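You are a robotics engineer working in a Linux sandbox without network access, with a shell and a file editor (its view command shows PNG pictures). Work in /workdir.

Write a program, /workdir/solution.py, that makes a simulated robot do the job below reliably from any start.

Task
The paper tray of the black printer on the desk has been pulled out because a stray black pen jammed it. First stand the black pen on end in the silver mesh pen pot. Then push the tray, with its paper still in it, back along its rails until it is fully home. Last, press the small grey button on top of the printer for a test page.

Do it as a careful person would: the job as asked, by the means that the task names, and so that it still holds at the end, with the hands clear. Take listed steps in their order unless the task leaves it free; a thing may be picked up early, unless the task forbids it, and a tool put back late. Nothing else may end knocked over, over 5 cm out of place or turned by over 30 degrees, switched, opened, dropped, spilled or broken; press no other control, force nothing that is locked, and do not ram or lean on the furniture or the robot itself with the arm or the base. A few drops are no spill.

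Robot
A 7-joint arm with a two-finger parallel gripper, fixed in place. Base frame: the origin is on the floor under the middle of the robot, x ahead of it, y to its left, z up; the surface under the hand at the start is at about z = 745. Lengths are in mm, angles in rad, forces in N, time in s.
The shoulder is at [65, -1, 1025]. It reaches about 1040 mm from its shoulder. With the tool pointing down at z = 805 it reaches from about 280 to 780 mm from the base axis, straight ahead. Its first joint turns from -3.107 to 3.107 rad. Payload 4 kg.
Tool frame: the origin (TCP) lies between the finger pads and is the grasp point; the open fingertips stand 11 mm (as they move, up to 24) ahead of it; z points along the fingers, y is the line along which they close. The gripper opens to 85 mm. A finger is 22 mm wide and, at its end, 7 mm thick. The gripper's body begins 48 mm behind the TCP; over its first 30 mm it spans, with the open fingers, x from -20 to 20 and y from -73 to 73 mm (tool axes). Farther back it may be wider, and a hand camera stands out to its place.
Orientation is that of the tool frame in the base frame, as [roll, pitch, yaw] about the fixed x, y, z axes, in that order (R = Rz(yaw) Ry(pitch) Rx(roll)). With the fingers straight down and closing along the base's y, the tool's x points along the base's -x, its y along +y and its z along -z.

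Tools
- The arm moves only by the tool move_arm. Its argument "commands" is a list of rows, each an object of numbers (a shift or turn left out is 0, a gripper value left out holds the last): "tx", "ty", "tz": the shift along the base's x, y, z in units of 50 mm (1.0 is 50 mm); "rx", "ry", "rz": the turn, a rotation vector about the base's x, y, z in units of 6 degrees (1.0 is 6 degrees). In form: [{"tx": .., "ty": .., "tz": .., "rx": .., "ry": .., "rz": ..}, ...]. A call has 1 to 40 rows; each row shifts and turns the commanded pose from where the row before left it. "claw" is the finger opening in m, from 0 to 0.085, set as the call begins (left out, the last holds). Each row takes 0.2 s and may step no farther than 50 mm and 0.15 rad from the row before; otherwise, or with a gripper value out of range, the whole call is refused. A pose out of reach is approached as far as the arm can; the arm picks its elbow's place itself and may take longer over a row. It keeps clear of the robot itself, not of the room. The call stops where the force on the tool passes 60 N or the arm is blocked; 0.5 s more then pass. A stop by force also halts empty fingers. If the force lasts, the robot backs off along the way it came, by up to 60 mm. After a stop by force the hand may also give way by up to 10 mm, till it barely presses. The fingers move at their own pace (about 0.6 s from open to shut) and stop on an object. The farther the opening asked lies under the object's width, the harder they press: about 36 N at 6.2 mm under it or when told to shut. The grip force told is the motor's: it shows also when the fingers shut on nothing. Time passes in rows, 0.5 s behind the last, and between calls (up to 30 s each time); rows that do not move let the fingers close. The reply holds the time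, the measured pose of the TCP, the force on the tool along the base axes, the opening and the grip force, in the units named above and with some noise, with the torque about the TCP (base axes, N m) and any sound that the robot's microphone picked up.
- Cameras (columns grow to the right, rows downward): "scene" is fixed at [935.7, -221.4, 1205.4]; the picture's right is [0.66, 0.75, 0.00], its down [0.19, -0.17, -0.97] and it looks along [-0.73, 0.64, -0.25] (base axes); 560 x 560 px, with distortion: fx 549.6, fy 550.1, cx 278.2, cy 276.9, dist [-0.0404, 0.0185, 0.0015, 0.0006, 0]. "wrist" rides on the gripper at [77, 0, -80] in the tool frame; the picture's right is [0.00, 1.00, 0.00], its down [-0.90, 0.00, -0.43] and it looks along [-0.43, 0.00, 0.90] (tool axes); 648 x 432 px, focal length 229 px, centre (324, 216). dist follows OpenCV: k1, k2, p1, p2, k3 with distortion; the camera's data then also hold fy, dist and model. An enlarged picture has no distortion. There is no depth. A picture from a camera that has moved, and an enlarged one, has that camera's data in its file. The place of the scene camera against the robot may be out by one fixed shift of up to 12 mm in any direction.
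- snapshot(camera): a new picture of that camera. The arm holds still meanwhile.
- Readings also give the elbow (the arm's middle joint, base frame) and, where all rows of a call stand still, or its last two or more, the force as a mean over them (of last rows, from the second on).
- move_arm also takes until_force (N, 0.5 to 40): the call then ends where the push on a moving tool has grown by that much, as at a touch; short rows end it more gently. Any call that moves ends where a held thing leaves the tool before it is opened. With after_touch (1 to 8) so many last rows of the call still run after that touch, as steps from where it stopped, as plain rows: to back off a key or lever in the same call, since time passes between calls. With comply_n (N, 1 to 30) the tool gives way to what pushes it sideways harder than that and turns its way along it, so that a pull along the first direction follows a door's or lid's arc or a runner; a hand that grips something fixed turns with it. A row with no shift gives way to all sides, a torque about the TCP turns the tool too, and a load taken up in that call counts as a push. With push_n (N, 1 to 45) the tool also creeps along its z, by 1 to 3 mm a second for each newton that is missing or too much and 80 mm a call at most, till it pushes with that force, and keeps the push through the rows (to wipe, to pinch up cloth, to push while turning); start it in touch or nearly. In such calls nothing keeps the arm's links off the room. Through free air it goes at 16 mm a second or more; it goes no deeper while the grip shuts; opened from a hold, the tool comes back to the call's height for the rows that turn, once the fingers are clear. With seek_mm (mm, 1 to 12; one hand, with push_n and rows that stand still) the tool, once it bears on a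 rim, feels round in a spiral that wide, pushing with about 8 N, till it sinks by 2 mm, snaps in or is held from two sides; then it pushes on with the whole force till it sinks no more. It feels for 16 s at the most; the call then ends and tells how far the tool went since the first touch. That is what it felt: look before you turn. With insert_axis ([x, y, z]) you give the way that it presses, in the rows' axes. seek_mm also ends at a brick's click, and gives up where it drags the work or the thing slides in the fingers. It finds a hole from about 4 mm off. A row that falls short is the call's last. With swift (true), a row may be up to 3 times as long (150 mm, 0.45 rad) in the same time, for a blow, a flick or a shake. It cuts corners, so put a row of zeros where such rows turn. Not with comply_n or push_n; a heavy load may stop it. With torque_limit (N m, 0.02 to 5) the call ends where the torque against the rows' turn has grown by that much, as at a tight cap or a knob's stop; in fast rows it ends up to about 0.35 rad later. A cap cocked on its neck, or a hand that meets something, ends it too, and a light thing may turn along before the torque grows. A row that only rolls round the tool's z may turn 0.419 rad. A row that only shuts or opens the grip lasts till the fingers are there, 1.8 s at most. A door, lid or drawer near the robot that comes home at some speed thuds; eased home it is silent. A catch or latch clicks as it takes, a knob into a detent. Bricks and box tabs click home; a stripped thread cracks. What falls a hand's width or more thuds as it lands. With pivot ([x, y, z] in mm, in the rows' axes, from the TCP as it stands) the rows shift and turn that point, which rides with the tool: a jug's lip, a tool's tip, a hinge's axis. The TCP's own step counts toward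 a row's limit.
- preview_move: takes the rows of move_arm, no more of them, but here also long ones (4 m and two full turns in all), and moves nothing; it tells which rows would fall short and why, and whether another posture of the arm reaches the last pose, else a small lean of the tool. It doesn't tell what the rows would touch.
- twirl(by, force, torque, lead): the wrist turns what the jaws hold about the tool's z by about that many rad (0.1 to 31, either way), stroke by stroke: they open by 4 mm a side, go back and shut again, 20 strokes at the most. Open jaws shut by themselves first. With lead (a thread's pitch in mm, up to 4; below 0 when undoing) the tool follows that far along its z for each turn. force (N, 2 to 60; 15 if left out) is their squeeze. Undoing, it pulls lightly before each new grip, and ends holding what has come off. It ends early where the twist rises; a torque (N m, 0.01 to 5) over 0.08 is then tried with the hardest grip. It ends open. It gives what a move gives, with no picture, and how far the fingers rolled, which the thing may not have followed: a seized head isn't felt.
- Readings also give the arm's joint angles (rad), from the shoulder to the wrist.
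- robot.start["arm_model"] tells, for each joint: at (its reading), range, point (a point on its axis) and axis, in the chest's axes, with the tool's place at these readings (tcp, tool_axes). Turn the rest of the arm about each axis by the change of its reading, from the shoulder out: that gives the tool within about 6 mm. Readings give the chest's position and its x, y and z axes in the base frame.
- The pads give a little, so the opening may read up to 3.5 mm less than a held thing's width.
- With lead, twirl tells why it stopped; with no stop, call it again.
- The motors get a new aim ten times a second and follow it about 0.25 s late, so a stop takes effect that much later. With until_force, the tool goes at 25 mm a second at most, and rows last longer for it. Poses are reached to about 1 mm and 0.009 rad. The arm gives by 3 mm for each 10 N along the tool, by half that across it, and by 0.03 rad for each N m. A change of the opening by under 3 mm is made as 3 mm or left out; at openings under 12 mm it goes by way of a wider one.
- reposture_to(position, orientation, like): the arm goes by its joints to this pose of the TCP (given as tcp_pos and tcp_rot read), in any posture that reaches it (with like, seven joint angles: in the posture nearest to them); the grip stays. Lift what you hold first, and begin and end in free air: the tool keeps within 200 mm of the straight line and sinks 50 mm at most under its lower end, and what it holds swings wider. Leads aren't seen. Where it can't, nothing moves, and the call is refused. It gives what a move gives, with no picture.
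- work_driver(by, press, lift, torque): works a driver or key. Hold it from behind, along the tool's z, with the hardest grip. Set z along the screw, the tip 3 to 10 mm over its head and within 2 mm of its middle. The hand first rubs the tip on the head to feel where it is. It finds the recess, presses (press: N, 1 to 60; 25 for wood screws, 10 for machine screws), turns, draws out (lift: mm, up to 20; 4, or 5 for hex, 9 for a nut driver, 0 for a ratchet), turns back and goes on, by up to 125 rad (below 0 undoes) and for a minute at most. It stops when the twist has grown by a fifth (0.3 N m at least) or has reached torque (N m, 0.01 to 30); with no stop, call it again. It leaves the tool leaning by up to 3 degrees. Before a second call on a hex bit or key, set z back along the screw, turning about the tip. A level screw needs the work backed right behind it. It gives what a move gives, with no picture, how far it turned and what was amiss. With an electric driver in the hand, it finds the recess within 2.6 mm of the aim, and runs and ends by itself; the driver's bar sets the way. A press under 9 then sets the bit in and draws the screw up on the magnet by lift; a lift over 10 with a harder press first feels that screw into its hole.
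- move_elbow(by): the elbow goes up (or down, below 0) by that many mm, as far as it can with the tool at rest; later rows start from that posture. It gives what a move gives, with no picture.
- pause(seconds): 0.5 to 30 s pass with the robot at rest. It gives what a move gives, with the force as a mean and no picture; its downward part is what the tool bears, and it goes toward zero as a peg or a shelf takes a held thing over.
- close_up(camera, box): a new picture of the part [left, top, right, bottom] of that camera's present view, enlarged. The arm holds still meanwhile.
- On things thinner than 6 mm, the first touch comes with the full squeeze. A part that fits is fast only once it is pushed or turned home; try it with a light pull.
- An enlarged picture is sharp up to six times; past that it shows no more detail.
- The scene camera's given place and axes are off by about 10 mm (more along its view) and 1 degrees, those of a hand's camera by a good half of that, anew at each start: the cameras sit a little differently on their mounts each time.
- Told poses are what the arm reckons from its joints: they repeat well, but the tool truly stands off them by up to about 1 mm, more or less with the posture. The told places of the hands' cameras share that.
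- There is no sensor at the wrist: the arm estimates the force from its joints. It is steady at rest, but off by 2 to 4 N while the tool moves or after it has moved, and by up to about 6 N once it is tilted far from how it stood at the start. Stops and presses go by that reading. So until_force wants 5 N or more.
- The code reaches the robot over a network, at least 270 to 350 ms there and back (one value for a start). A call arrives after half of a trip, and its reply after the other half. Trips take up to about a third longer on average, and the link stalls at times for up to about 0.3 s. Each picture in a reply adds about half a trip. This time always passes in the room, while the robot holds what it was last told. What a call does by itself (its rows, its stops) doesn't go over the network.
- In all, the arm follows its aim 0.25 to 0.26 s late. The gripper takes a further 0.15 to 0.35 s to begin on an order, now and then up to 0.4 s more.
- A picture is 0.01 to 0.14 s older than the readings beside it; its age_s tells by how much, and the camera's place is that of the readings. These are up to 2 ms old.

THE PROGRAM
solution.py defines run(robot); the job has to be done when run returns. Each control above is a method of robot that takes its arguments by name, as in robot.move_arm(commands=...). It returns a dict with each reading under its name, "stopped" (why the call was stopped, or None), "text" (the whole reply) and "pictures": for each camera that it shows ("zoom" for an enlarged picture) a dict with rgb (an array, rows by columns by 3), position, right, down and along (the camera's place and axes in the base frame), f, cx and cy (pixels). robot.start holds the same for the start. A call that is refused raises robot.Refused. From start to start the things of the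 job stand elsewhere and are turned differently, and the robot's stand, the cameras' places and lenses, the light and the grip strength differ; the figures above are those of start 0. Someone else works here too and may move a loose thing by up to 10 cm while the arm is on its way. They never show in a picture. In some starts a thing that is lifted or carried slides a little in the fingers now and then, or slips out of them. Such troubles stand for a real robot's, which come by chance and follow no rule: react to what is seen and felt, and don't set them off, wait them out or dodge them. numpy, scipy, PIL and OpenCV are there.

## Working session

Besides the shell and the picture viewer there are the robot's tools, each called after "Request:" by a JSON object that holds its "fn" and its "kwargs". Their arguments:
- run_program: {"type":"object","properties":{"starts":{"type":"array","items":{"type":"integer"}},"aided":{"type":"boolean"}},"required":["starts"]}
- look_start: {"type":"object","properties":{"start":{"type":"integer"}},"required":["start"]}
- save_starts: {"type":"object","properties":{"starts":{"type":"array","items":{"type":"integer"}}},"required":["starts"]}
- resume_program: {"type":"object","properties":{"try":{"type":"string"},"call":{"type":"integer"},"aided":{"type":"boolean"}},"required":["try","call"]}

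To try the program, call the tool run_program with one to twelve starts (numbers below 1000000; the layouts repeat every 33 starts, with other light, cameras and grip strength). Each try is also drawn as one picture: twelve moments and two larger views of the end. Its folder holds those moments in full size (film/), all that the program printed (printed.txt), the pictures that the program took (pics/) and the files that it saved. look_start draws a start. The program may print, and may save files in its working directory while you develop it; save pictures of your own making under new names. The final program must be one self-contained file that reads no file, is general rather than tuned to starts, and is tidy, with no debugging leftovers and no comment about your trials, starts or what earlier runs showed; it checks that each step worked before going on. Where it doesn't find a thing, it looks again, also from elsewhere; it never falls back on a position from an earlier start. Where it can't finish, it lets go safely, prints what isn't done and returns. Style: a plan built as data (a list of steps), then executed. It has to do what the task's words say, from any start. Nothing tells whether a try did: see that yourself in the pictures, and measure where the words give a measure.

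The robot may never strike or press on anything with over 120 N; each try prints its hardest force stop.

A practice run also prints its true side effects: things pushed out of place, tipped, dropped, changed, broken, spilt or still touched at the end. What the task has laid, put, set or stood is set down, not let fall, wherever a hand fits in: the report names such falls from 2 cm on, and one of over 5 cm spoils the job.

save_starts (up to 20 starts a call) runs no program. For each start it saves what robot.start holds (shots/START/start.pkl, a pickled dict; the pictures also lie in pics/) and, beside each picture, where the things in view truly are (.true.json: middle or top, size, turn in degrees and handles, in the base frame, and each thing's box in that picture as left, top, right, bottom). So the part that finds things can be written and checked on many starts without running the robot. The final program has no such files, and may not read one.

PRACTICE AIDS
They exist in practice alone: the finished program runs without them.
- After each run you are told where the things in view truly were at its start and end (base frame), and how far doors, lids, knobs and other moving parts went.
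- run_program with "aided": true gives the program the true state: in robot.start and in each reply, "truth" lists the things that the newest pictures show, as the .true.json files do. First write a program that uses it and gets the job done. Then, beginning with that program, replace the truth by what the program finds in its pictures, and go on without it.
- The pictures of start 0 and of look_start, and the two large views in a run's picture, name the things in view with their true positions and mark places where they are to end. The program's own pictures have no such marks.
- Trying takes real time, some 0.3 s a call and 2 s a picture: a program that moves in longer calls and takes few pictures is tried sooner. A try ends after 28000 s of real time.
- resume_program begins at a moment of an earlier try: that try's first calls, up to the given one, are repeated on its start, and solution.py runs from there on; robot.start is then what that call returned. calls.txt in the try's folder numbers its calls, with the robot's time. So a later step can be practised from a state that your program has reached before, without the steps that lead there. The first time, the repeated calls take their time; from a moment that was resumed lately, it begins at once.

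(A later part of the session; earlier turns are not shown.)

```bash
cd /workdir && ls && ls dev runs && wc -l dev/*.py && cat build.py && cat dev/a_base.py
```

```text
build.py
cams.py
dev
dev_bak1
e1.py
e10.py
e11.py
e12.py
e2.py
e3.py
e4.py
e5.py
e6.py
e7.py
e8.py
e9.py
ev.py
geo.py
lg.sh
m2.py
mont.py
my
pics
qs.py
runs
shots
shots.py
sm.py
solution.py
start0
t1.py
t10.py
t2.py
t3.py
t4.py
t5.py
t6.py
t7.py
t8.py
t9.py
tab.py
dev:
a_base.py
aided.py
b_vision.py
c_vision.py
d_plan.py
log.py
x_lift.py
x_mast.py
x_rel.py
x_slip.py

runs:
003_start0
004_start0
005_start1
005_start2
005_start3
005_start4
005_start5
005_start6
005_start7
005_start8
007_start3
008_start11
008_start18
008_start24
008_start5
009_start11
009_start2
009_start24
010_start2
011_start2
012_start16
012_start17
012_start2
012_start20
012_start24
012_start26
012_start27
012_start29
012_start30
012_start9
013_start17
013_start24
013_start30
013_start9
014_start32
015_start10
015_start12
015_start13
015_start14
015_start15
015_start19
015_start29
015_start9
  336 dev/a_base.py
  128 dev/aided.py
  179 dev/b_vision.py
  192 dev/c_vision.py
  476 dev/d_plan.py
   34 dev/log.py
   28 dev/x_lift.py
   13 dev/x_mast.py
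   15 dev/x_rel.py
   15 dev/x_slip.py
 1416 total
import sys,re
src=''.join(open('dev/'+f).read() for f in('a_base.py','b_vision.py','c_vision.py','d_plan.py'))
if sys.argv[1:]==['final']:
    src=''.join(l for l in src.splitlines(True) if not re.match(r'\s*(LOG|DBG|KEEP)\(',l))
else: src+=open('dev/log.py').read()+''.join(open(f).read() for f in sys.argv[1:])
open('solution.py','w').write(src)
"""Stand the stray pen in the pen pot, push the paper tray home and press the print button.

Lengths are in mm, angles in rad and forces in N. Things on the printer are given in the
tray frame: its origin lies on the floor under the middle of the paper's front edge, with
x to the right, y into the printer and z up.
"""
import contextlib
import itertools
from collections import namedtuple

import cv2
import numpy as np
from scipy.optimize import least_squares, minimize
from scipy.spatial.transform import Rotation

UP = np.array([0.0, 0.0, 1.0])

# Dimensions of the things.
DESK_Z = 745.0
PAPER_Z, PAPER_HALF = DESK_Z + 37.0, 105.4
WALL_Z, WALL_INNER, WALL_OUTER = DESK_Z + 47.5, 108.0, 113.0
PLATE_Z, PLATE_HALF, PLATE_FRONT, PLATE_BACK = DESK_Z + 62.0, 126.0, -20.5, -5.0
HANDLE_Z, HANDLE_HALF, HANDLE_FRONT = DESK_Z + 40.0, 56.0, -51.0
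HANDLE_HOME = -30.3  # the handle's front against the printer's face, with the tray home
FACE_FARTHEST = 223.0  # how much paper shows with the tray just short of its outer stop
SLOT_Z, BODY_Z, PILLAR_Z = DESK_Z + 67.0, DESK_Z + 163.0, DESK_Z + 215.0
PRINTER_HALF, PRINTER_DEPTH = 190.0, 380.0
BUTTON_X, BUTTON_BEHIND, BUTTON_Z, BUTTON_RADIUS = -157.0, 49.5, DESK_Z + 223.0, 11.0
PEN_LENGTH, BARREL_LENGTH, PEN_RADIUS = 142.0, 114.0, 5.0
POT_RADIUS, POT_FLOOR_Z, POT_RIM_Z = 40.0, DESK_Z + 3.5, DESK_Z + 98.0

# Dimensions of the hand, in the tool frame.
TIP, PAD_HALF, PAD_THICK = 24.0, 11.0, 7.0
CORNER = np.array([-PAD_HALF, 0.0, TIP])  # the lowest point of fingers that are tipped forward
FINGER_BACK = CORNER - [0.0, 0.0, 11.0]  # where the fingers bear on the handle
CAMERA_AT = np.array([77.0, 0.0, -81.0])
OPEN, RELEASE = 85.0, 30.0

# Lengths of moves.
HOVER, ABOVE_POT, OVER_PEN, RAKE = 60.0, 125.0, 15.0, 50.0

# The greyness (see there) that parts the desk's wood from silver and white.
WOOD_GREY = 0.67


class Failure(Exception):
    """A step did not work; it may be tried again."""


# ---------------------------------------------------------------- geometry

Pose = namedtuple("Pose", "p R")


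def unit(v):
    return v / np.linalg.norm(v, axis=-1, keepdims=True)


def turn(axis, angle):
    return Rotation.from_rotvec(unit(np.asarray(axis, float)) * angle).as_matrix()


def heading(angle):
    return np.array([np.cos(angle), np.sin(angle), 0.0])


def level(v):
    return np.array([v[0], v[1], 0.0])


def at_height(p, z):
    return np.array([p[0], p[1], z])


def shifted(pose, by):
    return Pose(pose.p + by, pose.R)


def leaning(towards, pitch, roll=0.0):
    """Tool axes with x along the level direction `towards`, the fingers tipped that way by pitch."""
    upright = np.column_stack([towards, np.cross(-UP, towards), -UP])
    return upright @ turn([1, 0, 0], roll) @ turn([0, 1, 0], -pitch).T


class Tray:
    """The tray frame, and the distance `face` from its origin to the printer's face."""

    def __init__(self, x, y, yaw, face):
        self.values = np.array([x, y, yaw, face], float)
        self.origin, self.face = np.array([x, y, 0.0]), face
        self.right, self.inward = heading(yaw), heading(yaw + np.pi / 2)
        self.axes = np.column_stack([self.right, self.inward, UP])

    def world(self, local):
        return np.asarray(local, float) @ self.axes.T + self.origin

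    def local(self, world):
        return (np.asarray(world, float) - self.origin) @ self.axes

    def pushed(self, by):
        x, y, _ = self.origin + by * self.inward
        return Tray(x, y, self.values[2], self.face - by)

    def boxes(self):
        """The tray and the printer as (low corner, high corner) in the tray frame."""
        face, back = self.face, self.face + PRINTER_DEPTH
        spans = [(-HANDLE_HALF, HANDLE_HALF, HANDLE_FRONT, PLATE_FRONT, HANDLE_Z - 5, HANDLE_Z + 5),
                 (-PLATE_HALF, PLATE_HALF, PLATE_FRONT, PLATE_BACK, DESK_Z, PLATE_Z),
                 (-WALL_OUTER, WALL_OUTER, PLATE_BACK, back, DESK_Z, PAPER_Z - 5),
                 (-WALL_OUTER, -WALL_INNER, PLATE_BACK, back, DESK_Z, WALL_Z),
                 (WALL_INNER, WALL_OUTER, PLATE_BACK, back, DESK_Z, WALL_Z),
                 (-PLATE_HALF, PLATE_HALF, face, back, SLOT_Z, BODY_Z),
                 (-PRINTER_HALF, -PLATE_HALF, face, back, DESK_Z, PILLAR_Z),
                 (PLATE_HALF, PRINTER_HALF, face, back, DESK_Z, PILLAR_Z)]
        return [(np.array(span[0::2]), np.array(span[1::2])) for span in spans]

    def hides(self, eye, points, margin):
        """Whether the tray or the printer stands between the eye and each point."""
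        eye = self.local(eye)
        sight = self.local(points) - eye + 1e-9
        hidden = np.zeros(points.shape[:-1], bool)
        for low, high in self.boxes():
            a, b = (low - margin - eye) / sight, (high + margin - eye) / sight
            enter, leave = np.minimum(a, b).max(axis=-1), np.maximum(a, b).min(axis=-1)
            hidden |= (enter < leave) & (enter < 1) & (leave > 0)
        return hidden

    def distance(self, points):
        """Distance of each point from the walls and the printer; negative inside."""
        local = self.local(points)
        nearest = np.full(local.shape[:-1], np.inf)
        for low, high in self.boxes():
            out = np.maximum(low - local, local - high)
            outside = np.linalg.norm(np.maximum(out, 0), axis=-1)
            nearest = np.minimum(nearest, outside + np.minimum(out.max(axis=-1), 0))
        return nearest


def pot_distance(pot, points, filled=False):
    """Distance of each point from the pot's wall, or from the room that it takes with the pen in it."""
    radius = np.linalg.norm(points[..., :2] - pot[:2], axis=-1)
    beside = radius - POT_RADIUS - 10 if filled else np.abs(radius - POT_RADIUS + 2) - 2
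    above = points[..., 2] - (POT_FLOOR_Z + PEN_LENGTH if filled else POT_RIM_Z)
    return np.hypot(np.maximum(beside, 0), np.maximum(above, 0))


def box_edges(xs, ys, zs, spacing):
    grids = [np.linspace(a, b, int(abs(b - a) / spacing) + 2) for a, b in (xs, ys, zs)]
    index = np.array(list(itertools.product(*(range(len(g)) for g in grids))))
    on_edge = ((index == 0) | (index == [len(g) - 1 for g in grids])).sum(axis=1) >= 2
    return np.column_stack([g[index[on_edge, i]] for i, g in enumerate(grids)])


def finger_points(opening):
    """Points on both fingers, in the tool frame."""
    half = opening / 2
    one = np.vstack([box_edges((-PAD_HALF, PAD_HALF), (half, half + PAD_THICK), (-13, TIP), 6),
                     box_edges((-7, 7), (half + PAD_THICK, half + 13), (-20, TIP - 7), 8)])
    return np.vstack([one, one * [1, -1, 1]])


def body_points(opening):
    """Points on the finger links, the gripper's body, the cameras and the wrist, in the tool frame."""
    half = opening / 2
    around = np.linspace(0, 2 * np.pi, 16, endpoint=False)
    rings = [np.column_stack([r * np.cos(around), r * np.sin(around), np.full(16, z)])
             for z, r in ((-100, 38), (-130, 38), (-160, 38), (-200, 38), (-250, 42), (-300, 50))]
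    return np.vstack(rings + [box_edges((-14, 14), (-half - 30, half + 30), (-40, -18), 20),
                              box_edges((-20, 20), (-half - 13, half + 13), (-90, -22), 25),
                              box_edges((-14, 14), (-67, 67), (-88, -58), 25),
                              box_edges((-56, -33), (-18, 18), (-127, -85), 25),
                              box_edges((62, 98), (-20, 20), (-122, -85), 25),
                              box_edges((35, 79), (-46, 46), (-168, -142), 25)])


def hand_points(opening):
    return np.vstack([finger_points(opening), body_points(opening)])


def placed(pose, points):
    return points @ pose.R.T + pose.p


# ---------------------------------------------------------------- the arm

class Arm:
    """Moves the tool along smooth paths that keep the last joint within its range."""

    def __init__(self, robot):
        self.robot, self.state = robot, robot.start
        model = robot.start["arm_model"]
        joints = np.array(model["point"])
        self.shoulder = np.array(robot.start["chest position"]) + at_height(joints[0], joints[1][2])
        self.upper = np.linalg.norm(joints[3] - joints[1])
        self.fore = np.linalg.norm(joints[5] - joints[3])
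        self.hand = np.linalg.norm(model["tcp"] - joints[5])

    @property
    def pose(self):
        return Pose(np.array(self.state["tcp_pos"], float),
                    Rotation.from_euler("xyz", self.state["tcp_rot"]).as_matrix())

    @property
    def width(self):
        return self.state["width"]

    def outward(self, p):
        return unit(level(p - self.shoulder))

    def forearm(self, p, z):
        """The forearm's direction with the elbow up, and the wrist's distance from the shoulder."""
        span = p - self.hand * z - self.shoulder
        reach = np.linalg.norm(span)
        along = span / reach
        cosine = np.clip((reach ** 2 + self.fore ** 2 - self.upper ** 2) / (2 * reach * self.fore), -1, 1)
        return cosine * along - np.sqrt(1 - cosine ** 2) * unit(UP - along[2] * along), reach

    def spun(self, p, z, spin):
        """The pose with the tool along z and the last joint at spin."""
        forearm, _ = self.forearm(p, z)
        x = turn(-z, spin) @ unit(forearm - (forearm @ z) * z)
        return Pose(p, np.column_stack([x, np.cross(z, x), z]))

    def spin(self, pose):
        zero = self.spun(pose.p, pose.R[:, 2], 0.0).R
        return np.arctan2(-pose.R[:, 0] @ zero[:, 1], pose.R[:, 0] @ zero[:, 0])

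    def ease(self, pose):
        """How far the pose is from the limits of the arm: below 0 out of reach, 1 at ease."""
        forearm, reach = self.forearm(pose.p, pose.R[:, 2])
        bend = np.arccos(np.clip(forearm @ pose.R[:, 2], -1, 1))
        wrist = pose.p - self.hand * pose.R[:, 2]
        elbow_ahead = (wrist - self.fore * forearm - self.shoulder) @ self.outward(wrist)
        return min(1.0, (self.upper + self.fore - 10 - reach) / 30, (reach - 290) / 80, (elbow_ahead + 150) / 200,
                   (1.98 - bend) / 0.25, (bend - 0.2) / 0.25, (2.95 - abs(self.spin(pose))) / 0.3)

    def drawn_up(self, pose, height, back):
        """The pose raised to at least that height and drawn back towards the robot."""
        return shifted(pose, max(height - pose.p[2], 0) * UP - back * self.outward(pose.p))

    def viewing(self, target, distance, lean, spin):
        """The pose from which the hand camera sees the target ahead of the fingers."""
        z = unit(np.tan(lean) * self.outward(target) - UP)
        p = target - distance * z
        for _ in range(4):
            p = target - self.spun(p, z, spin).R @ (CAMERA_AT + distance * unit(np.array([-0.12, 0, 1])))
        return self.spun(p, z, spin)

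    def path(self, start, spin, goal, step):
        """Poses along a straight line, with the tool's axis and the last joint turning evenly."""
        z0, z1 = start.R[:, 2], goal.R[:, 2]
        spin_to = self.spin(goal)
        angle = np.arccos(np.clip(z0 @ z1, -1, 1)) + abs(spin_to - spin)
        count = int(np.ceil(max(np.linalg.norm(goal.p - start.p) / step, angle / (step / 350), 1)))
        shares = np.linspace(0, 1, count + 1)[1:]
        return [self.spun(start.p + s * (goal.p - start.p), unit(z0 + s * (z1 - z0)), spin + s * (spin_to - spin))
                for s in shares]

    def present_spin(self):
        spin = self.spin(self.pose)
        return spin + 2 * np.pi * np.round((self.state["joint angles"][6] - spin) / (2 * np.pi))

    def settle(self):
        """Bring back an elbow that has wandered towards the mast on the left or the joints' limits."""
        joints, pose = self.state["joint angles"], self.pose
        to_mast = joints[0] > 0.5 and joints[2] > 0.45
        if to_mast or abs(joints[2]) > (1.25 if joints[1] > 0 else 0.5):
            out = self.outward(pose.p - self.hand * pose.R[:, 2])
            like = [np.arctan2(out[1], out[0]), 0.3, 0.0, joints[3], 0.0, abs(joints[5]), self.spin(pose)]
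            with contextlib.suppress(self.robot.Refused):
                self.state = self.robot.reposture_to(position=self.state["tcp_pos"], orientation=self.state["tcp_rot"],
                                                     like=[float(angle) for angle in like])
            LOG(self, [], {'settle': round(joints[2], 2)})

    def follow(self, poses, **options):
        """Run through the poses; returns False if a call ended early."""
        rows = []
        for a, b in zip([self.pose] + poses, poses):
            shift, twist = b.p - a.p, Rotation.from_matrix(b.R @ a.R.T).as_rotvec()
            parts = int(max(np.linalg.norm(shift) / 48, np.linalg.norm(twist) / 0.14)) + 1
            values = np.concatenate([shift / 50, twist / np.radians(6)]) / parts
            rows += [dict(zip(("tx", "ty", "tz", "rx", "ry", "rz"), values.tolist()))] * parts
        for first in range(0, len(rows), 40):
            self.state = self.robot.move_arm(commands=rows[first:first + 40], **options)
            LOG(self, rows[first:first + 40], options)
            if self.state["stopped"]:
                return False
        return True

    def route(self, goals, step):
        poses, start, spin = [], self.pose, self.present_spin()
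        for goal in goals:
            poses += self.path(start, spin, goal, step)
            start, spin = goal, self.spin(goal)
        return poses

    def go(self, *goals, step=35.0, **options):
        """Move through free air by way of the goals, and check the arrival."""
        if not self.follow(self.route(goals, step), **options):
            raise Failure("the arm " + self.state["stopped"].split(";")[0])
        if not self.is_at(goals[-1], 1.5, 0.015):
            self.follow([goals[-1]])
        if not self.is_at(goals[-1], 4.0, 0.04):
            raise Failure("the arm could not reach its goal")

    def step(self, *shifts, step=10.0):
        """Shift the tool by each of the shifts in turn."""
        start = self.pose
        self.go(*[shifted(start, shift) for shift in np.cumsum(shifts, axis=0)], step=step)

    def is_at(self, goal, mm, rad):
        pose = self.pose
        twist = Rotation.from_matrix(goal.R @ pose.R.T).magnitude()
        return np.linalg.norm(goal.p - pose.p) < mm and twist < rad

    def feel(self, shift, force, step):
        """Shift the tool until it pushes with the force; returns the way that was left to go."""
        start = self.pose
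        count = int(np.ceil(np.linalg.norm(shift) / step))
        if self.follow([shifted(start, shift * (i + 1) / count) for i in range(count)], until_force=force):
            return 0.0
        return max((start.p + shift - self.pose.p) @ unit(shift), 0.0)

    def touch_down(self, depth, slack, step=1.0):
        """Lower the tool onto what is expected at that depth; returns how far above that it stopped."""
        expected = self.pose.p[2] - depth
        for force in (5, 8):
            self.feel((expected - slack - self.pose.p[2]) * UP, force, step)
            if self.pose.p[2] < expected + slack / 2:
                break
            self.follow([shifted(self.pose, 3 * UP)])
        return self.pose.p[2] - expected

    def grip(self, opening):
        self.state = self.robot.move_arm(commands=[{}] * 4, claw=opening / 1000)
        LOG(self, [], {'claw': opening})
```

```bash
cd /workdir && cat dev/d_plan.py
```

```text
# ---------------------------------------------------------------- choosing poses

Grasp = namedtuple("Grasp", "pose opening grip along length")


def pen_points(grasp):
    """Points along the held pen from its top to its foot, in the tool frame."""
    return grasp.grip + np.linspace(grasp.length - PEN_LENGTH, grasp.length, 15)[:, None] * grasp.along


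def cheapest(options):
    """The choice of the cheapest (cost, choice), or None."""
    return min(options, key=lambda option: option[0], default=(0, None))[1]


def grasps(arm, clearance, pen):
    """Ways to take the pen near one end, with the fingers tipped towards the other, as (cost, grasp)."""
    holds = [(35, 45), (25, 45), (45, 45), (15, 45), (35, 38), (25, 38), (45, 38), (35, 30), (45, 30)]
    for opening in (28, 20):
        fingers, body = finger_points(opening), body_points(opening)
        for sign, (pitch, offset), roll in itertools.product((1, -1), holds, (0, -5, 5)):
            along = sign * pen.axis
            R = leaning(along, np.radians(pitch), np.radians(roll))
            grip = pen.centre - offset * along
            down = np.cross(along, R[:, 1])
            p = grip - R @ CORNER
            pose = Pose(p + down * (pen.floor + 0.5 - (p + fingers @ R.T)[:, 2].min()) / down[2], R)
            ease = min(arm.ease(pose), arm.ease(shifted(pose, HOVER * UP)))
            near, far = clearance(placed(pose, fingers)), clearance(placed(pose, body))
            if ease > 0 and near > 2.5 and far > 6:
                cost = (2 * (1 - ease) + abs(pitch - 33) / 15 + abs(roll) / 5 + (45 - offset) / 12
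                        + (28 - opening) / 8 + max(0, 8 - near) / 3 + max(0, 18 - far) / 6)
                yield cost, Grasp(pose, opening, (grip - pose.p) @ R, along @ R, offset + PEN_LENGTH / 2)


def rakes(arm, clearance, pen, goal):
    """Ways to pull the pen towards the goal with the shut fingertips, as (cost, (pose over it, pull))."""
    across = np.cross(pen.axis, UP)
    across *= np.sign((goal - pen.centre) @ across)
    fingers, body = finger_points(0), body_points(0)
    leans = itertools.product((0.15, 0.4, 0.65, 0.9, 1.1), (0, -0.6, 0.6), (0, -0.5, 0.5, -1, 1, -1.7, 1.7, -2.4, 2.4))
    for pitch, swing, spin in leans:
        R = arm.spun(pen.centre, unit(np.tan(pitch) * turn(UP, swing) @ arm.outward(pen.centre) - UP), spin).R
        tips = fingers @ R.T
        lowest = at_height(tips[tips[:, 2] < tips[:, 2].min() + 3].mean(axis=0), tips[:, 2].min())
        for offset, beyond in itertools.product((0, -25, 25, -45, 45), (17, 12, 4)):
            spot = at_height(pen.centre + offset * pen.axis - beyond * across, pen.floor + OVER_PEN)
            pose = Pose(spot - lowest, R)
            down = shifted(pose, (1 - OVER_PEN if beyond > 10 else -6) * UP)
            if clearance(placed(pose, fingers)) < 2.5:
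                continue
            ease = min(arm.ease(down), arm.ease(shifted(pose, 20 * UP)))
            ends = [pose, down, shifted(down, RAKE * across)]
            near, far = (clearance(np.vstack([placed(end, points) for end in ends])) for points in (fingers, body))
            if ease > 0 and near > 2.5 and far > 8:
                cost = (2 * (1 - ease) + abs(offset) / 25 + (17 - beyond) / 4 + pitch
                        + max(0, 6 - near) / 3 + max(0, 18 - far) / 6)
                yield cost, (pose, RAKE * across)


def placements(arm, tray, pot, grasp):
    """Poses that stand the held pen on the pot's floor, leaning to the far rim, as (cost, pose)."""
    foot, hand = pen_points(grasp)[-1], hand_points(RELEASE)
    held = np.column_stack([grasp.along, [0, 1, 0], np.cross(grasp.along, [0, 1, 0])])
    for azimuth, lean in itertools.product(np.radians(np.arange(0, 360, 10)), np.radians([9, 5])):
        along, side = np.sin(lean) * heading(azimuth) - np.cos(lean) * UP, np.cross(-UP, heading(azimuth))
        R = np.column_stack([along, side, np.cross(along, side)]) @ held.T
        aside = 22 - (POT_RIM_Z - POT_FLOOR_Z) * np.tan(lean)
        pose = Pose(at_height(pot, POT_FLOOR_Z) - aside * heading(azimuth) - R @ foot, R)
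        ease = min(arm.ease(pose), arm.ease(shifted(pose, ABOVE_POT * UP)))
        room, gap = tray.distance(placed(pose, hand)).min(), pot_distance(pot, placed(pose, hand)).min()
        if ease > 0 and room > 15:
            cost = 4 * (1 - ease) + abs(arm.spin(pose) - arm.present_spin()) + max(0, 60 - room) / 10 - gap / 5
            yield cost, pose


# ---------------------------------------------------------------- the job

class Job:
    """What is known about the things, and the steps of the plan."""

    def __init__(self, robot):
        self.robot, self.arm = robot, Arm(robot)
        self.mount = np.zeros(6)
        self.tray = self.pot = self.pen = self.grasp = self.stand = self.button = None
        self.pen_in_pot = self.pot_rechecked = False

    # Looking and moving.

    def look(self):
        reply = self.robot.snapshot(camera="wrist")
        KEEP(self, reply)
        return Picture(reply["pictures"]["wrist"], self.mount, self.arm.pose, self.arm.width)

    def view(self, target, distance, lean=0.2, spin=None):
        """A picture of the target from above, with the hand tipped as far as the arm needs."""
        spin = np.clip(self.arm.present_spin(), -2.2, 2.2) if spin is None else spin
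        poses = [self.arm.viewing(target, distance, lean + more, spin) for more in (0, 0.1, -0.1, 0.2, -0.2, 0.35, -0.35)]
        self.travel(max(poses, key=lambda pose: min(self.arm.ease(pose), 0.7)))
        return self.look()

    def holds_pen(self):
        return self.grasp is not None and 5 < self.arm.width < 16

    def shape(self, opening=None):
        """Points on the hand and on what it holds, in the tool frame."""
        hand = hand_points(self.arm.width if opening is None else opening)
        return np.vstack([hand, pen_points(self.grasp)]) if self.holds_pen() else hand

    def clearance(self, points):
        """The least distance of the points from the tray, the printer and the pot."""
        if self.tray is None:
            return points[..., 2].min() - BUTTON_Z
        nearest = self.tray.distance(points).min()
        return nearest if self.pot is None else min(nearest, pot_distance(self.pot, points, self.pen_in_pot).min())

    def travel(self, *goals, opening=None):
        """Go through the goals by the lowest way that keeps the hand and the pen clear."""
        arm, shape = self.arm, self.shape(opening)
        if self.clearance(placed(arm.pose, shape)) > 60 and arm.pose.p[2] > BUTTON_Z:
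            arm.settle()
        given = [arm.pose, *goals]
        wanted = min(25, *(self.clearance(placed(pose, shape)) for pose in given)) - 2
        ease = min(0.1, *map(arm.ease, given)) - 0.1
        detours = sorted(itertools.product(DESK_Z + np.arange(120, 400, 40), (0, 40, 90, 160)), key=sum)
        for room, (height, back) in itertools.product((wanted, min(wanted, 2)), detours):
            way = [arm.drawn_up(pose, height, back) for pose in given[:2]] + given[1:]
            poses = arm.route(way, 15)
            if (min(map(arm.ease, poses)) > ease
                    and self.clearance(np.vstack([placed(pose, shape) for pose in poses])) > room):
                claw = {} if opening is None else {"claw": opening / 1000}
                LOG(f"travel {height} {back} room {room:.0f}")
                return arm.go(*way, **claw)
        raise Failure("there is no free way")

    def places_round(self, near, radius):
        """Places on the desk all round the robot, those near the given point first."""
        ring = [at_height(self.arm.shoulder + radius * heading(a), DESK_Z) for a in np.radians(np.arange(-120, 121, 40))]
        return sorted(ring, key=lambda place: np.linalg.norm(level(place - near)))

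    def paper_middle(self):
        return self.tray.world([0, self.tray.face / 2 - 5, PAPER_Z])

    # The tray and the pot.

    def tray_pictures(self):
        """Pictures in which to seek the tray: those of the start, then new ones from all round."""
        start = self.robot.start
        yield [Picture(start["pictures"]["scene"]), Picture(start["pictures"]["wrist"], None, self.arm.pose)]
        for place in self.places_round(self.arm.pose.p, 520):
            yield [self.view(place, 520, 0.3, 0.0)]

    def find_tray(self):
        for pictures in self.tray_pictures():
            found = [paper for picture in pictures for paper in papers(picture, self.arm.shoulder, 950, 3.0)]
            for score, outline in sorted(found, key=lambda paper: -paper[0])[:3]:
                middle = outline.mean(axis=0)
                if score > 0.7 and np.linalg.norm(level(middle - self.arm.shoulder)) < 850:
                    for spin in (np.sign(self.arm.present_spin()) * 1.6, 0.0):
                        self.tray = rough_tray(self.view(middle, 400, 0.3, spin), middle)
                        if self.tray is not None:
                            return
        raise Failure("the tray is not in sight")

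    def measure_tray(self):
        """Fit the tray and the hand camera's mount to pictures from several sides."""
        side = 1 if self.arm.present_spin() > 0 else -1
        pictures = []
        for distance, lean, spin in ((380, 0.3, 1.6), (330, 0.25, 0.0), (340, 0.25, -1.5), (330, 0.55, 0.7)):
            pictures.append(self.view(self.paper_middle(), distance, lean, side * spin))
        fit = fit_tray(pictures, self.tray)
        if fit is None:
            raise Failure("the tray's edges do not fit")
        self.tray, self.mount = fit
        LOG(f"tray {self.tray.values.round(3)} mount {self.mount.round(3)}")

    def find_pot(self):
        """Look for the pot where it last stood, or else from the tray outwards."""
        front = self.tray.world([0, -150, DESK_Z])
        places = [front] + self.places_round(front, 430)
        for place in places if self.pot is None else [self.pot] + places:
            pot = pot_in(self.view(at_height(place, POT_RIM_Z), 290), place, 260)
            LOG(f"pot {pot}")
            if pot is not None:
                self.pot = pot
                return
        raise Failure("the pen pot is not in sight")

    def look_into_pot(self):
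        """Place the pot anew from close above; returns the picture."""
        for _ in range(3):
            picture = self.view(at_height(self.pot, POT_RIM_Z), 230, 0.1)
            pot = pot_in(picture, self.pot, 130)
            LOG(f"pot {pot}")
            if pot is None:
                self.find_pot()
                continue
            moved, self.pot = np.linalg.norm(pot - self.pot), pot
            if moved < 30:
                return picture
        raise Failure("the pen pot does not stay in place")

    # The pen.

    def find_pen(self):
        """Look for the pen on the paper, in the pot and on the desk."""
        if self.holds_pen():
            self.lay_pen_down()
        elif self.grasp is not None:
            self.arm.grip(self.grasp.opening)
        self.pen, self.grasp, self.pen_in_pot = None, None, False
        middle = self.paper_middle()
        between = at_height((middle + self.pot) / 2, DESK_Z)
        for lean, spin in ((0.25, None), (0.55, 0.0), (0.0, 0.0)):
            self.pen = lying_pen(self.view(middle, 300, lean, spin), self.tray, PAPER_Z, middle, 170)
            if self.pen is not None:
                return
            self.pen_in_pot = pen_stands(self.look_into_pot(), self.pot)
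            if self.pen_in_pot:
                return
            for place in (self.pot, between):
                self.pen = lying_pen(self.view(place, 360, lean, spin), self.tray, DESK_Z, place, 330)
                if self.pen is not None:
                    return
        raise Failure("the pen is not in sight")

    def hover_over_pen(self):
        """Bring the open fingers over the pen, following it if it lies elsewhere; returns the grasp."""
        for _ in range(3):
            pen = self.pen
            LOG(f"pen {pen} local {self.tray.local(pen.centre).round()}")
            grasp = cheapest(grasps(self.arm, self.clearance, pen))
            if grasp is None:
                self.rake_pen()
                raise Failure("the pen had to be pulled free first")
            LOG(f"grasp open {grasp.opening} along {grasp.along.round(2)} length {grasp.length} z {grasp.pose.R[:, 2].round(2)}")
            self.travel(shifted(grasp.pose, HOVER * UP), opening=grasp.opening)
            self.pen = seen = lying_pen(self.look(), self.tray, pen.floor, pen.centre, 150)
            LOG(f"seen {seen}")
            if seen is None:
                break
            side, grip = np.cross(pen.axis, UP), placed(grasp.pose, grasp.grip)
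            off = (seen.centre + seen.axis * ((grip - seen.centre) @ seen.axis) - grip) @ side
            LOG(f"off {off:.1f} along {(seen.centre - pen.centre) @ pen.axis:.1f} turn {seen.axis @ side:.3f}")
            if abs(off) < 3 and abs(seen.axis @ side) < 0.08 and np.linalg.norm(seen.centre - pen.centre) < 8:
                return grasp._replace(pose=shifted(grasp.pose, off * side))
        raise Failure("the pen has moved")

    def pick_pen(self):
        arm, grasp = self.arm, self.hover_over_pen()
        arm.go(shifted(grasp.pose, 14 * UP), step=15)
        above = arm.touch_down(14, 6)
        LOG(f"above {above:.1f}")
        if above < 3:
            arm.follow([shifted(arm.pose, 1.2 * UP)])
            arm.grip(0)
            self.grasp = grasp
        self.lift()
        if not self.holds_pen():
            raise Failure("the fingers missed the pen")

    def lift(self):
        """Rise from the floor, first drawing whatever lies under the printer's face out of it."""
        depth = self.tray.local(placed(self.arm.pose, self.shape()))[:, 1].max()
        out = np.clip(depth + 20 - self.tray.face, 0, 80)
        self.arm.step(8 * UP, 4 * UP - out * self.tray.inward, (HOVER - 12) * UP)

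    def rake_pen(self):
        """Pull a pen that cannot be grasped where it lies towards the open."""
        pen, arm = self.pen, self.arm
        goal = self.tray.world([0, 60, 0] if pen.floor == PAPER_Z else [0, -140, 0])
        choice = cheapest(rakes(arm, self.clearance, pen, goal))
        if choice is None and pen.floor == PAPER_Z and self.tray.face < FACE_FARTHEST - 8:
            return self.draw_tray_out()
        if choice is None:
            raise Failure("the pen is out of reach")
        pose, pull = choice
        LOG(f"rake {self.tray.local(pose.p).round()} z {pose.R[:, 2].round(2)} spin {arm.spin(pose):.1f} pull {pull.round()}")
        self.travel(shifted(pose, pull + 30 * UP), opening=0)
        arm.go(shifted(pose, pull), pose, step=10)
        arm.feel(-(OVER_PEN + 3) * UP, 5, 1.0)
        arm.follow([shifted(arm.pose, 0.7 * UP)])
        arm.feel(pull, 15, 2.5)
        self.lift()

    def draw_tray_out(self):
        """Draw the tray out as far as it goes, by the inside of its front plate."""
        arm, tray = self.arm, self.tray
        R = leaning(-tray.inward, 0.0)
        pose = Pose(tray.world([0, PLATE_BACK + 10 + PAD_HALF, PAPER_Z + 10 + TIP]), R)
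        self.travel(shifted(pose, 40 * UP), opening=0)
        arm.go(pose, step=10)
        arm.feel(-(10 + FACE_FARTHEST - tray.face) * tray.inward, 35, 1.5)
        self.tray = tray.pushed(min(tray.local(arm.pose.p)[1] - PAD_HALF - PLATE_BACK, 0))
        LOG(f"drawn out to {self.tray.face:.1f}")
        arm.step(6 * tray.inward, HOVER * UP)

    def lay_pen_down(self):
        """Lay the held pen on the middle of the paper and let go."""
        arm, grasp, middle = self.arm, self.grasp, self.paper_middle()
        along = unit(arm.outward(middle) + self.tray.right * np.sign(self.tray.right @ arm.outward(middle)))
        R = leaning(along, np.arcsin(grasp.along[2]))
        grip = middle + PEN_RADIUS * UP - 45 * along - 20 * self.tray.inward
        pose = Pose(grip - R @ grasp.grip, R)
        self.travel(shifted(pose, ABOVE_POT * UP))
        arm.feel((15 - ABOVE_POT) * UP, 7, 4.0)
        arm.touch_down(arm.pose.p[2] - pose.p[2], 8, 1.5)
        arm.follow([shifted(arm.pose, UP)])
        arm.grip(RELEASE)
        self.grasp = None
        self.lift()

    def carry_pen(self):
        """Turn the pen upright over the open desk, bring it over the pot and see how it sits in the fingers."""
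        if not self.holds_pen():
            raise Failure("the pen has slipped out")
        self.stand = cheapest(placements(self.arm, self.tray, self.pot, self.grasp))
        if self.stand is None:
            raise Failure("the pot is out of reach")
        above = shifted(self.stand, ABOVE_POT * UP)
        before = shifted(above, 130 * unit(level(self.paper_middle() - self.pot)))
        roomy = self.arm.ease(before) > 0.2 and self.clearance(placed(before, self.shape())) > 25
        self.travel(*([before, above] if roomy else [above]))
        if pen_has_shifted(self.look(), pen_points(self.grasp)[-1], self.grasp.along):
            raise Failure("the pen has shifted in the fingers")
        LOG(f"hold is good, roomy {roomy}")

    def lower_pen(self):
        """Lower the pen until its foot rests on the pot's floor."""
        arm, above = self.arm, self.arm.pose
        entered = arm.feel(-45 * UP, 7, 4.0) < 5 and self.holds_pen()
        pot = pot_in(self.look(), self.pot, 130, 0.45)
        LOG(f"entered {entered} pot {pot} {pot is not None and np.linalg.norm(pot - self.pot).round(1)}")
        if entered and (self.pot_rechecked or pot is not None and np.linalg.norm(pot - self.pot) < 20):
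            arm.feel(-55 * UP, 7, 4.0)
            if self.holds_pen():
                left = arm.touch_down(arm.pose.p[2] - self.stand.p[2], 20)
                LOG(f"left {left:.1f}")
                KEEP(self)
                if left < 20 and self.holds_pen():
                    return
        arm.follow([above])
        if self.holds_pen():
            self.look_into_pot()
        self.pot_rechecked = self.holds_pen()
        raise Failure("the pen did not reach the pot's floor")

    def release_pen(self):
        arm = self.arm
        arm.follow([shifted(arm.pose, 1.5 * UP)])
        arm.grip(RELEASE)
        self.grasp = None
        arm.step(20 * UP - 40 * arm.pose.R[:, 2], 90 * UP, step=15)
        self.pen_in_pot = True
        if not pen_stands(self.look_into_pot(), self.pot):
            raise Failure("the pen does not stand in the pot")

    # The tray and the button.

    def pushing(self, y, pitch):
        """The pose with the back of the shut fingers against the handle, which is at y."""
        R = leaning(-self.tray.inward, -pitch)
        return Pose(self.tray.world([0, y, HANDLE_Z]) - R @ FINGER_BACK, R)

    def push_tray(self):
        arm, hand = self.arm, hand_points(0)
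        home = self.tray.face + HANDLE_HOME
        starts = [self.pushing(HANDLE_FRONT - 12, pitch) for pitch in (0.1, 0.0, -0.1, -0.2, -0.3)]
        starts += [self.pushing(HANDLE_FRONT - 12, 0.38)]
        starts = starts[::-1] if home < HANDLE_FRONT + 60 else starts
        self.travel(max(starts, key=lambda pose: min(pot_distance(self.pot, placed(pose, hand), True).min(), 20)), opening=0)
        for force in (22, 42):
            if arm.follow(arm.route([self.pushing(home - 7, 0.38)], 5), until_force=force):
                break
        for force in (20, 40):
            arm.feel(14 * self.tray.inward, force, 0.5)
            reached = self.tray.local(placed(arm.pose, FINGER_BACK))[1]
            LOG(f"reached {reached - home:.1f}")
            if reached > home - 1:
                break
        self.tray = self.tray.pushed(max(reached - HANDLE_FRONT, 0))
        arm.step(-40 * self.tray.inward, step=15)
        if abs(reached - home) > 4:
            raise Failure("the tray is not home")

    def find_button(self):
        expected = self.tray.world([BUTTON_X, self.tray.face + BUTTON_BEHIND, BUTTON_Z])
        for distance, lean, spin in ((200, 0.6, 0.0), (240, 0.45, 0.8), (240, 0.45, -0.8)):
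            picture = self.view(expected, distance, lean, spin)
            self.button = button_in(picture, expected)
            LOG(f"button {self.button} expected {expected.round(1)}")
            if self.button is not None:
                if tray_lamp_lit(picture, self.tray, self.button):
                    raise Failure("the printer still shows the tray as open")
                return
        raise Failure("the button is not in sight")

    def press_button(self):
        arm = self.arm
        axes = [leaning(arm.outward(self.button), pitch) for pitch in np.radians(np.arange(15, 60, 5))]
        poses = [Pose(self.button - R @ CORNER, R) for R in axes]
        pose = max(poses, key=lambda pose: min(arm.ease(shifted(pose, 30 * UP)), 0.3))
        for force in (10, 25, 40):
            self.travel(shifted(pose, 30 * UP), opening=0)
            arm.go(shifted(pose, 5 * UP), step=10)
            arm.feel(-(9 + force / 2) * UP, force, 0.75)
            clicked = "click" in (arm.state.get("heard") or "")
            arm.step(30 * UP)
            LOG(f"clicked {clicked}")
            if clicked:
                return
            self.robot.pause(seconds=10)
            if page_printed(self.view(self.button, 200, 0.6, 0.0), self.tray):
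                return
        raise Failure("the button did not click")

    def move_clear(self):
        """Let go of the pen if it is still held, and rise clear of everything."""
        if self.holds_pen():
            self.lay_pen_down()
        place = self.arm.shoulder + 380 * self.arm.outward(self.arm.pose.p)
        self.travel(self.arm.spun(at_height(place, BUTTON_Z + 150), -UP, np.clip(self.arm.present_spin(), -2, 2)))


# ---------------------------------------------------------------- the plan

Step = namedtuple("Step", "name action back_to tries wanted")


def always(job):
    return True


def pen_is_out(job):
    return not job.pen_in_pot


PLAN = [
    Step("find the tray", Job.find_tray, "find the tray", 2, always),
    Step("measure the tray", Job.measure_tray, "find the tray", 3, always),
    Step("find the pen pot", Job.find_pot, "find the pen pot", 2, always),
    Step("look into the pen pot", Job.look_into_pot, "find the pen pot", 3, always),
    Step("find the pen", Job.find_pen, "find the pen", 4, always),
    Step("pick up the pen", Job.pick_pen, "find the pen", 16, pen_is_out),
    Step("carry the pen to the pot", Job.carry_pen, "find the pen", 12, pen_is_out),
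    Step("stand the pen on the pot's floor", Job.lower_pen, "carry the pen to the pot", 10, pen_is_out),
    Step("let go of the pen", Job.release_pen, "find the pen", 4, pen_is_out),
    Step("push the tray home", Job.push_tray, "push the tray home", 3, always),
    Step("find the button", Job.find_button, "push the tray home", 3, always),
    Step("press the button", Job.press_button, "find the button", 2, always),
]


def run(robot):
    job, names = Job(robot), [step.name for step in PLAN]
    failures, index = dict.fromkeys(names, 0), 0
    while index < len(PLAN):
        step = PLAN[index]
        LOG("== " + step.name)
        try:
            if step.wanted(job):
                step.action(job)
            index += 1
        except (Failure, robot.Refused) as trouble:
            print(f"Could not {step.name}: {trouble}.")
            failures[step.name] += 1
            if failures[step.name] >= step.tries:
                break
            index = names.index(step.back_to)
    try:
        job.move_clear()
    except (Failure, robot.Refused) as trouble:
        print(f"Could not move clear: {trouble}.")
    print("Not done: " + ", ".join(names[index:]) + "." if index < len(PLAN) else "The job is done.")
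```

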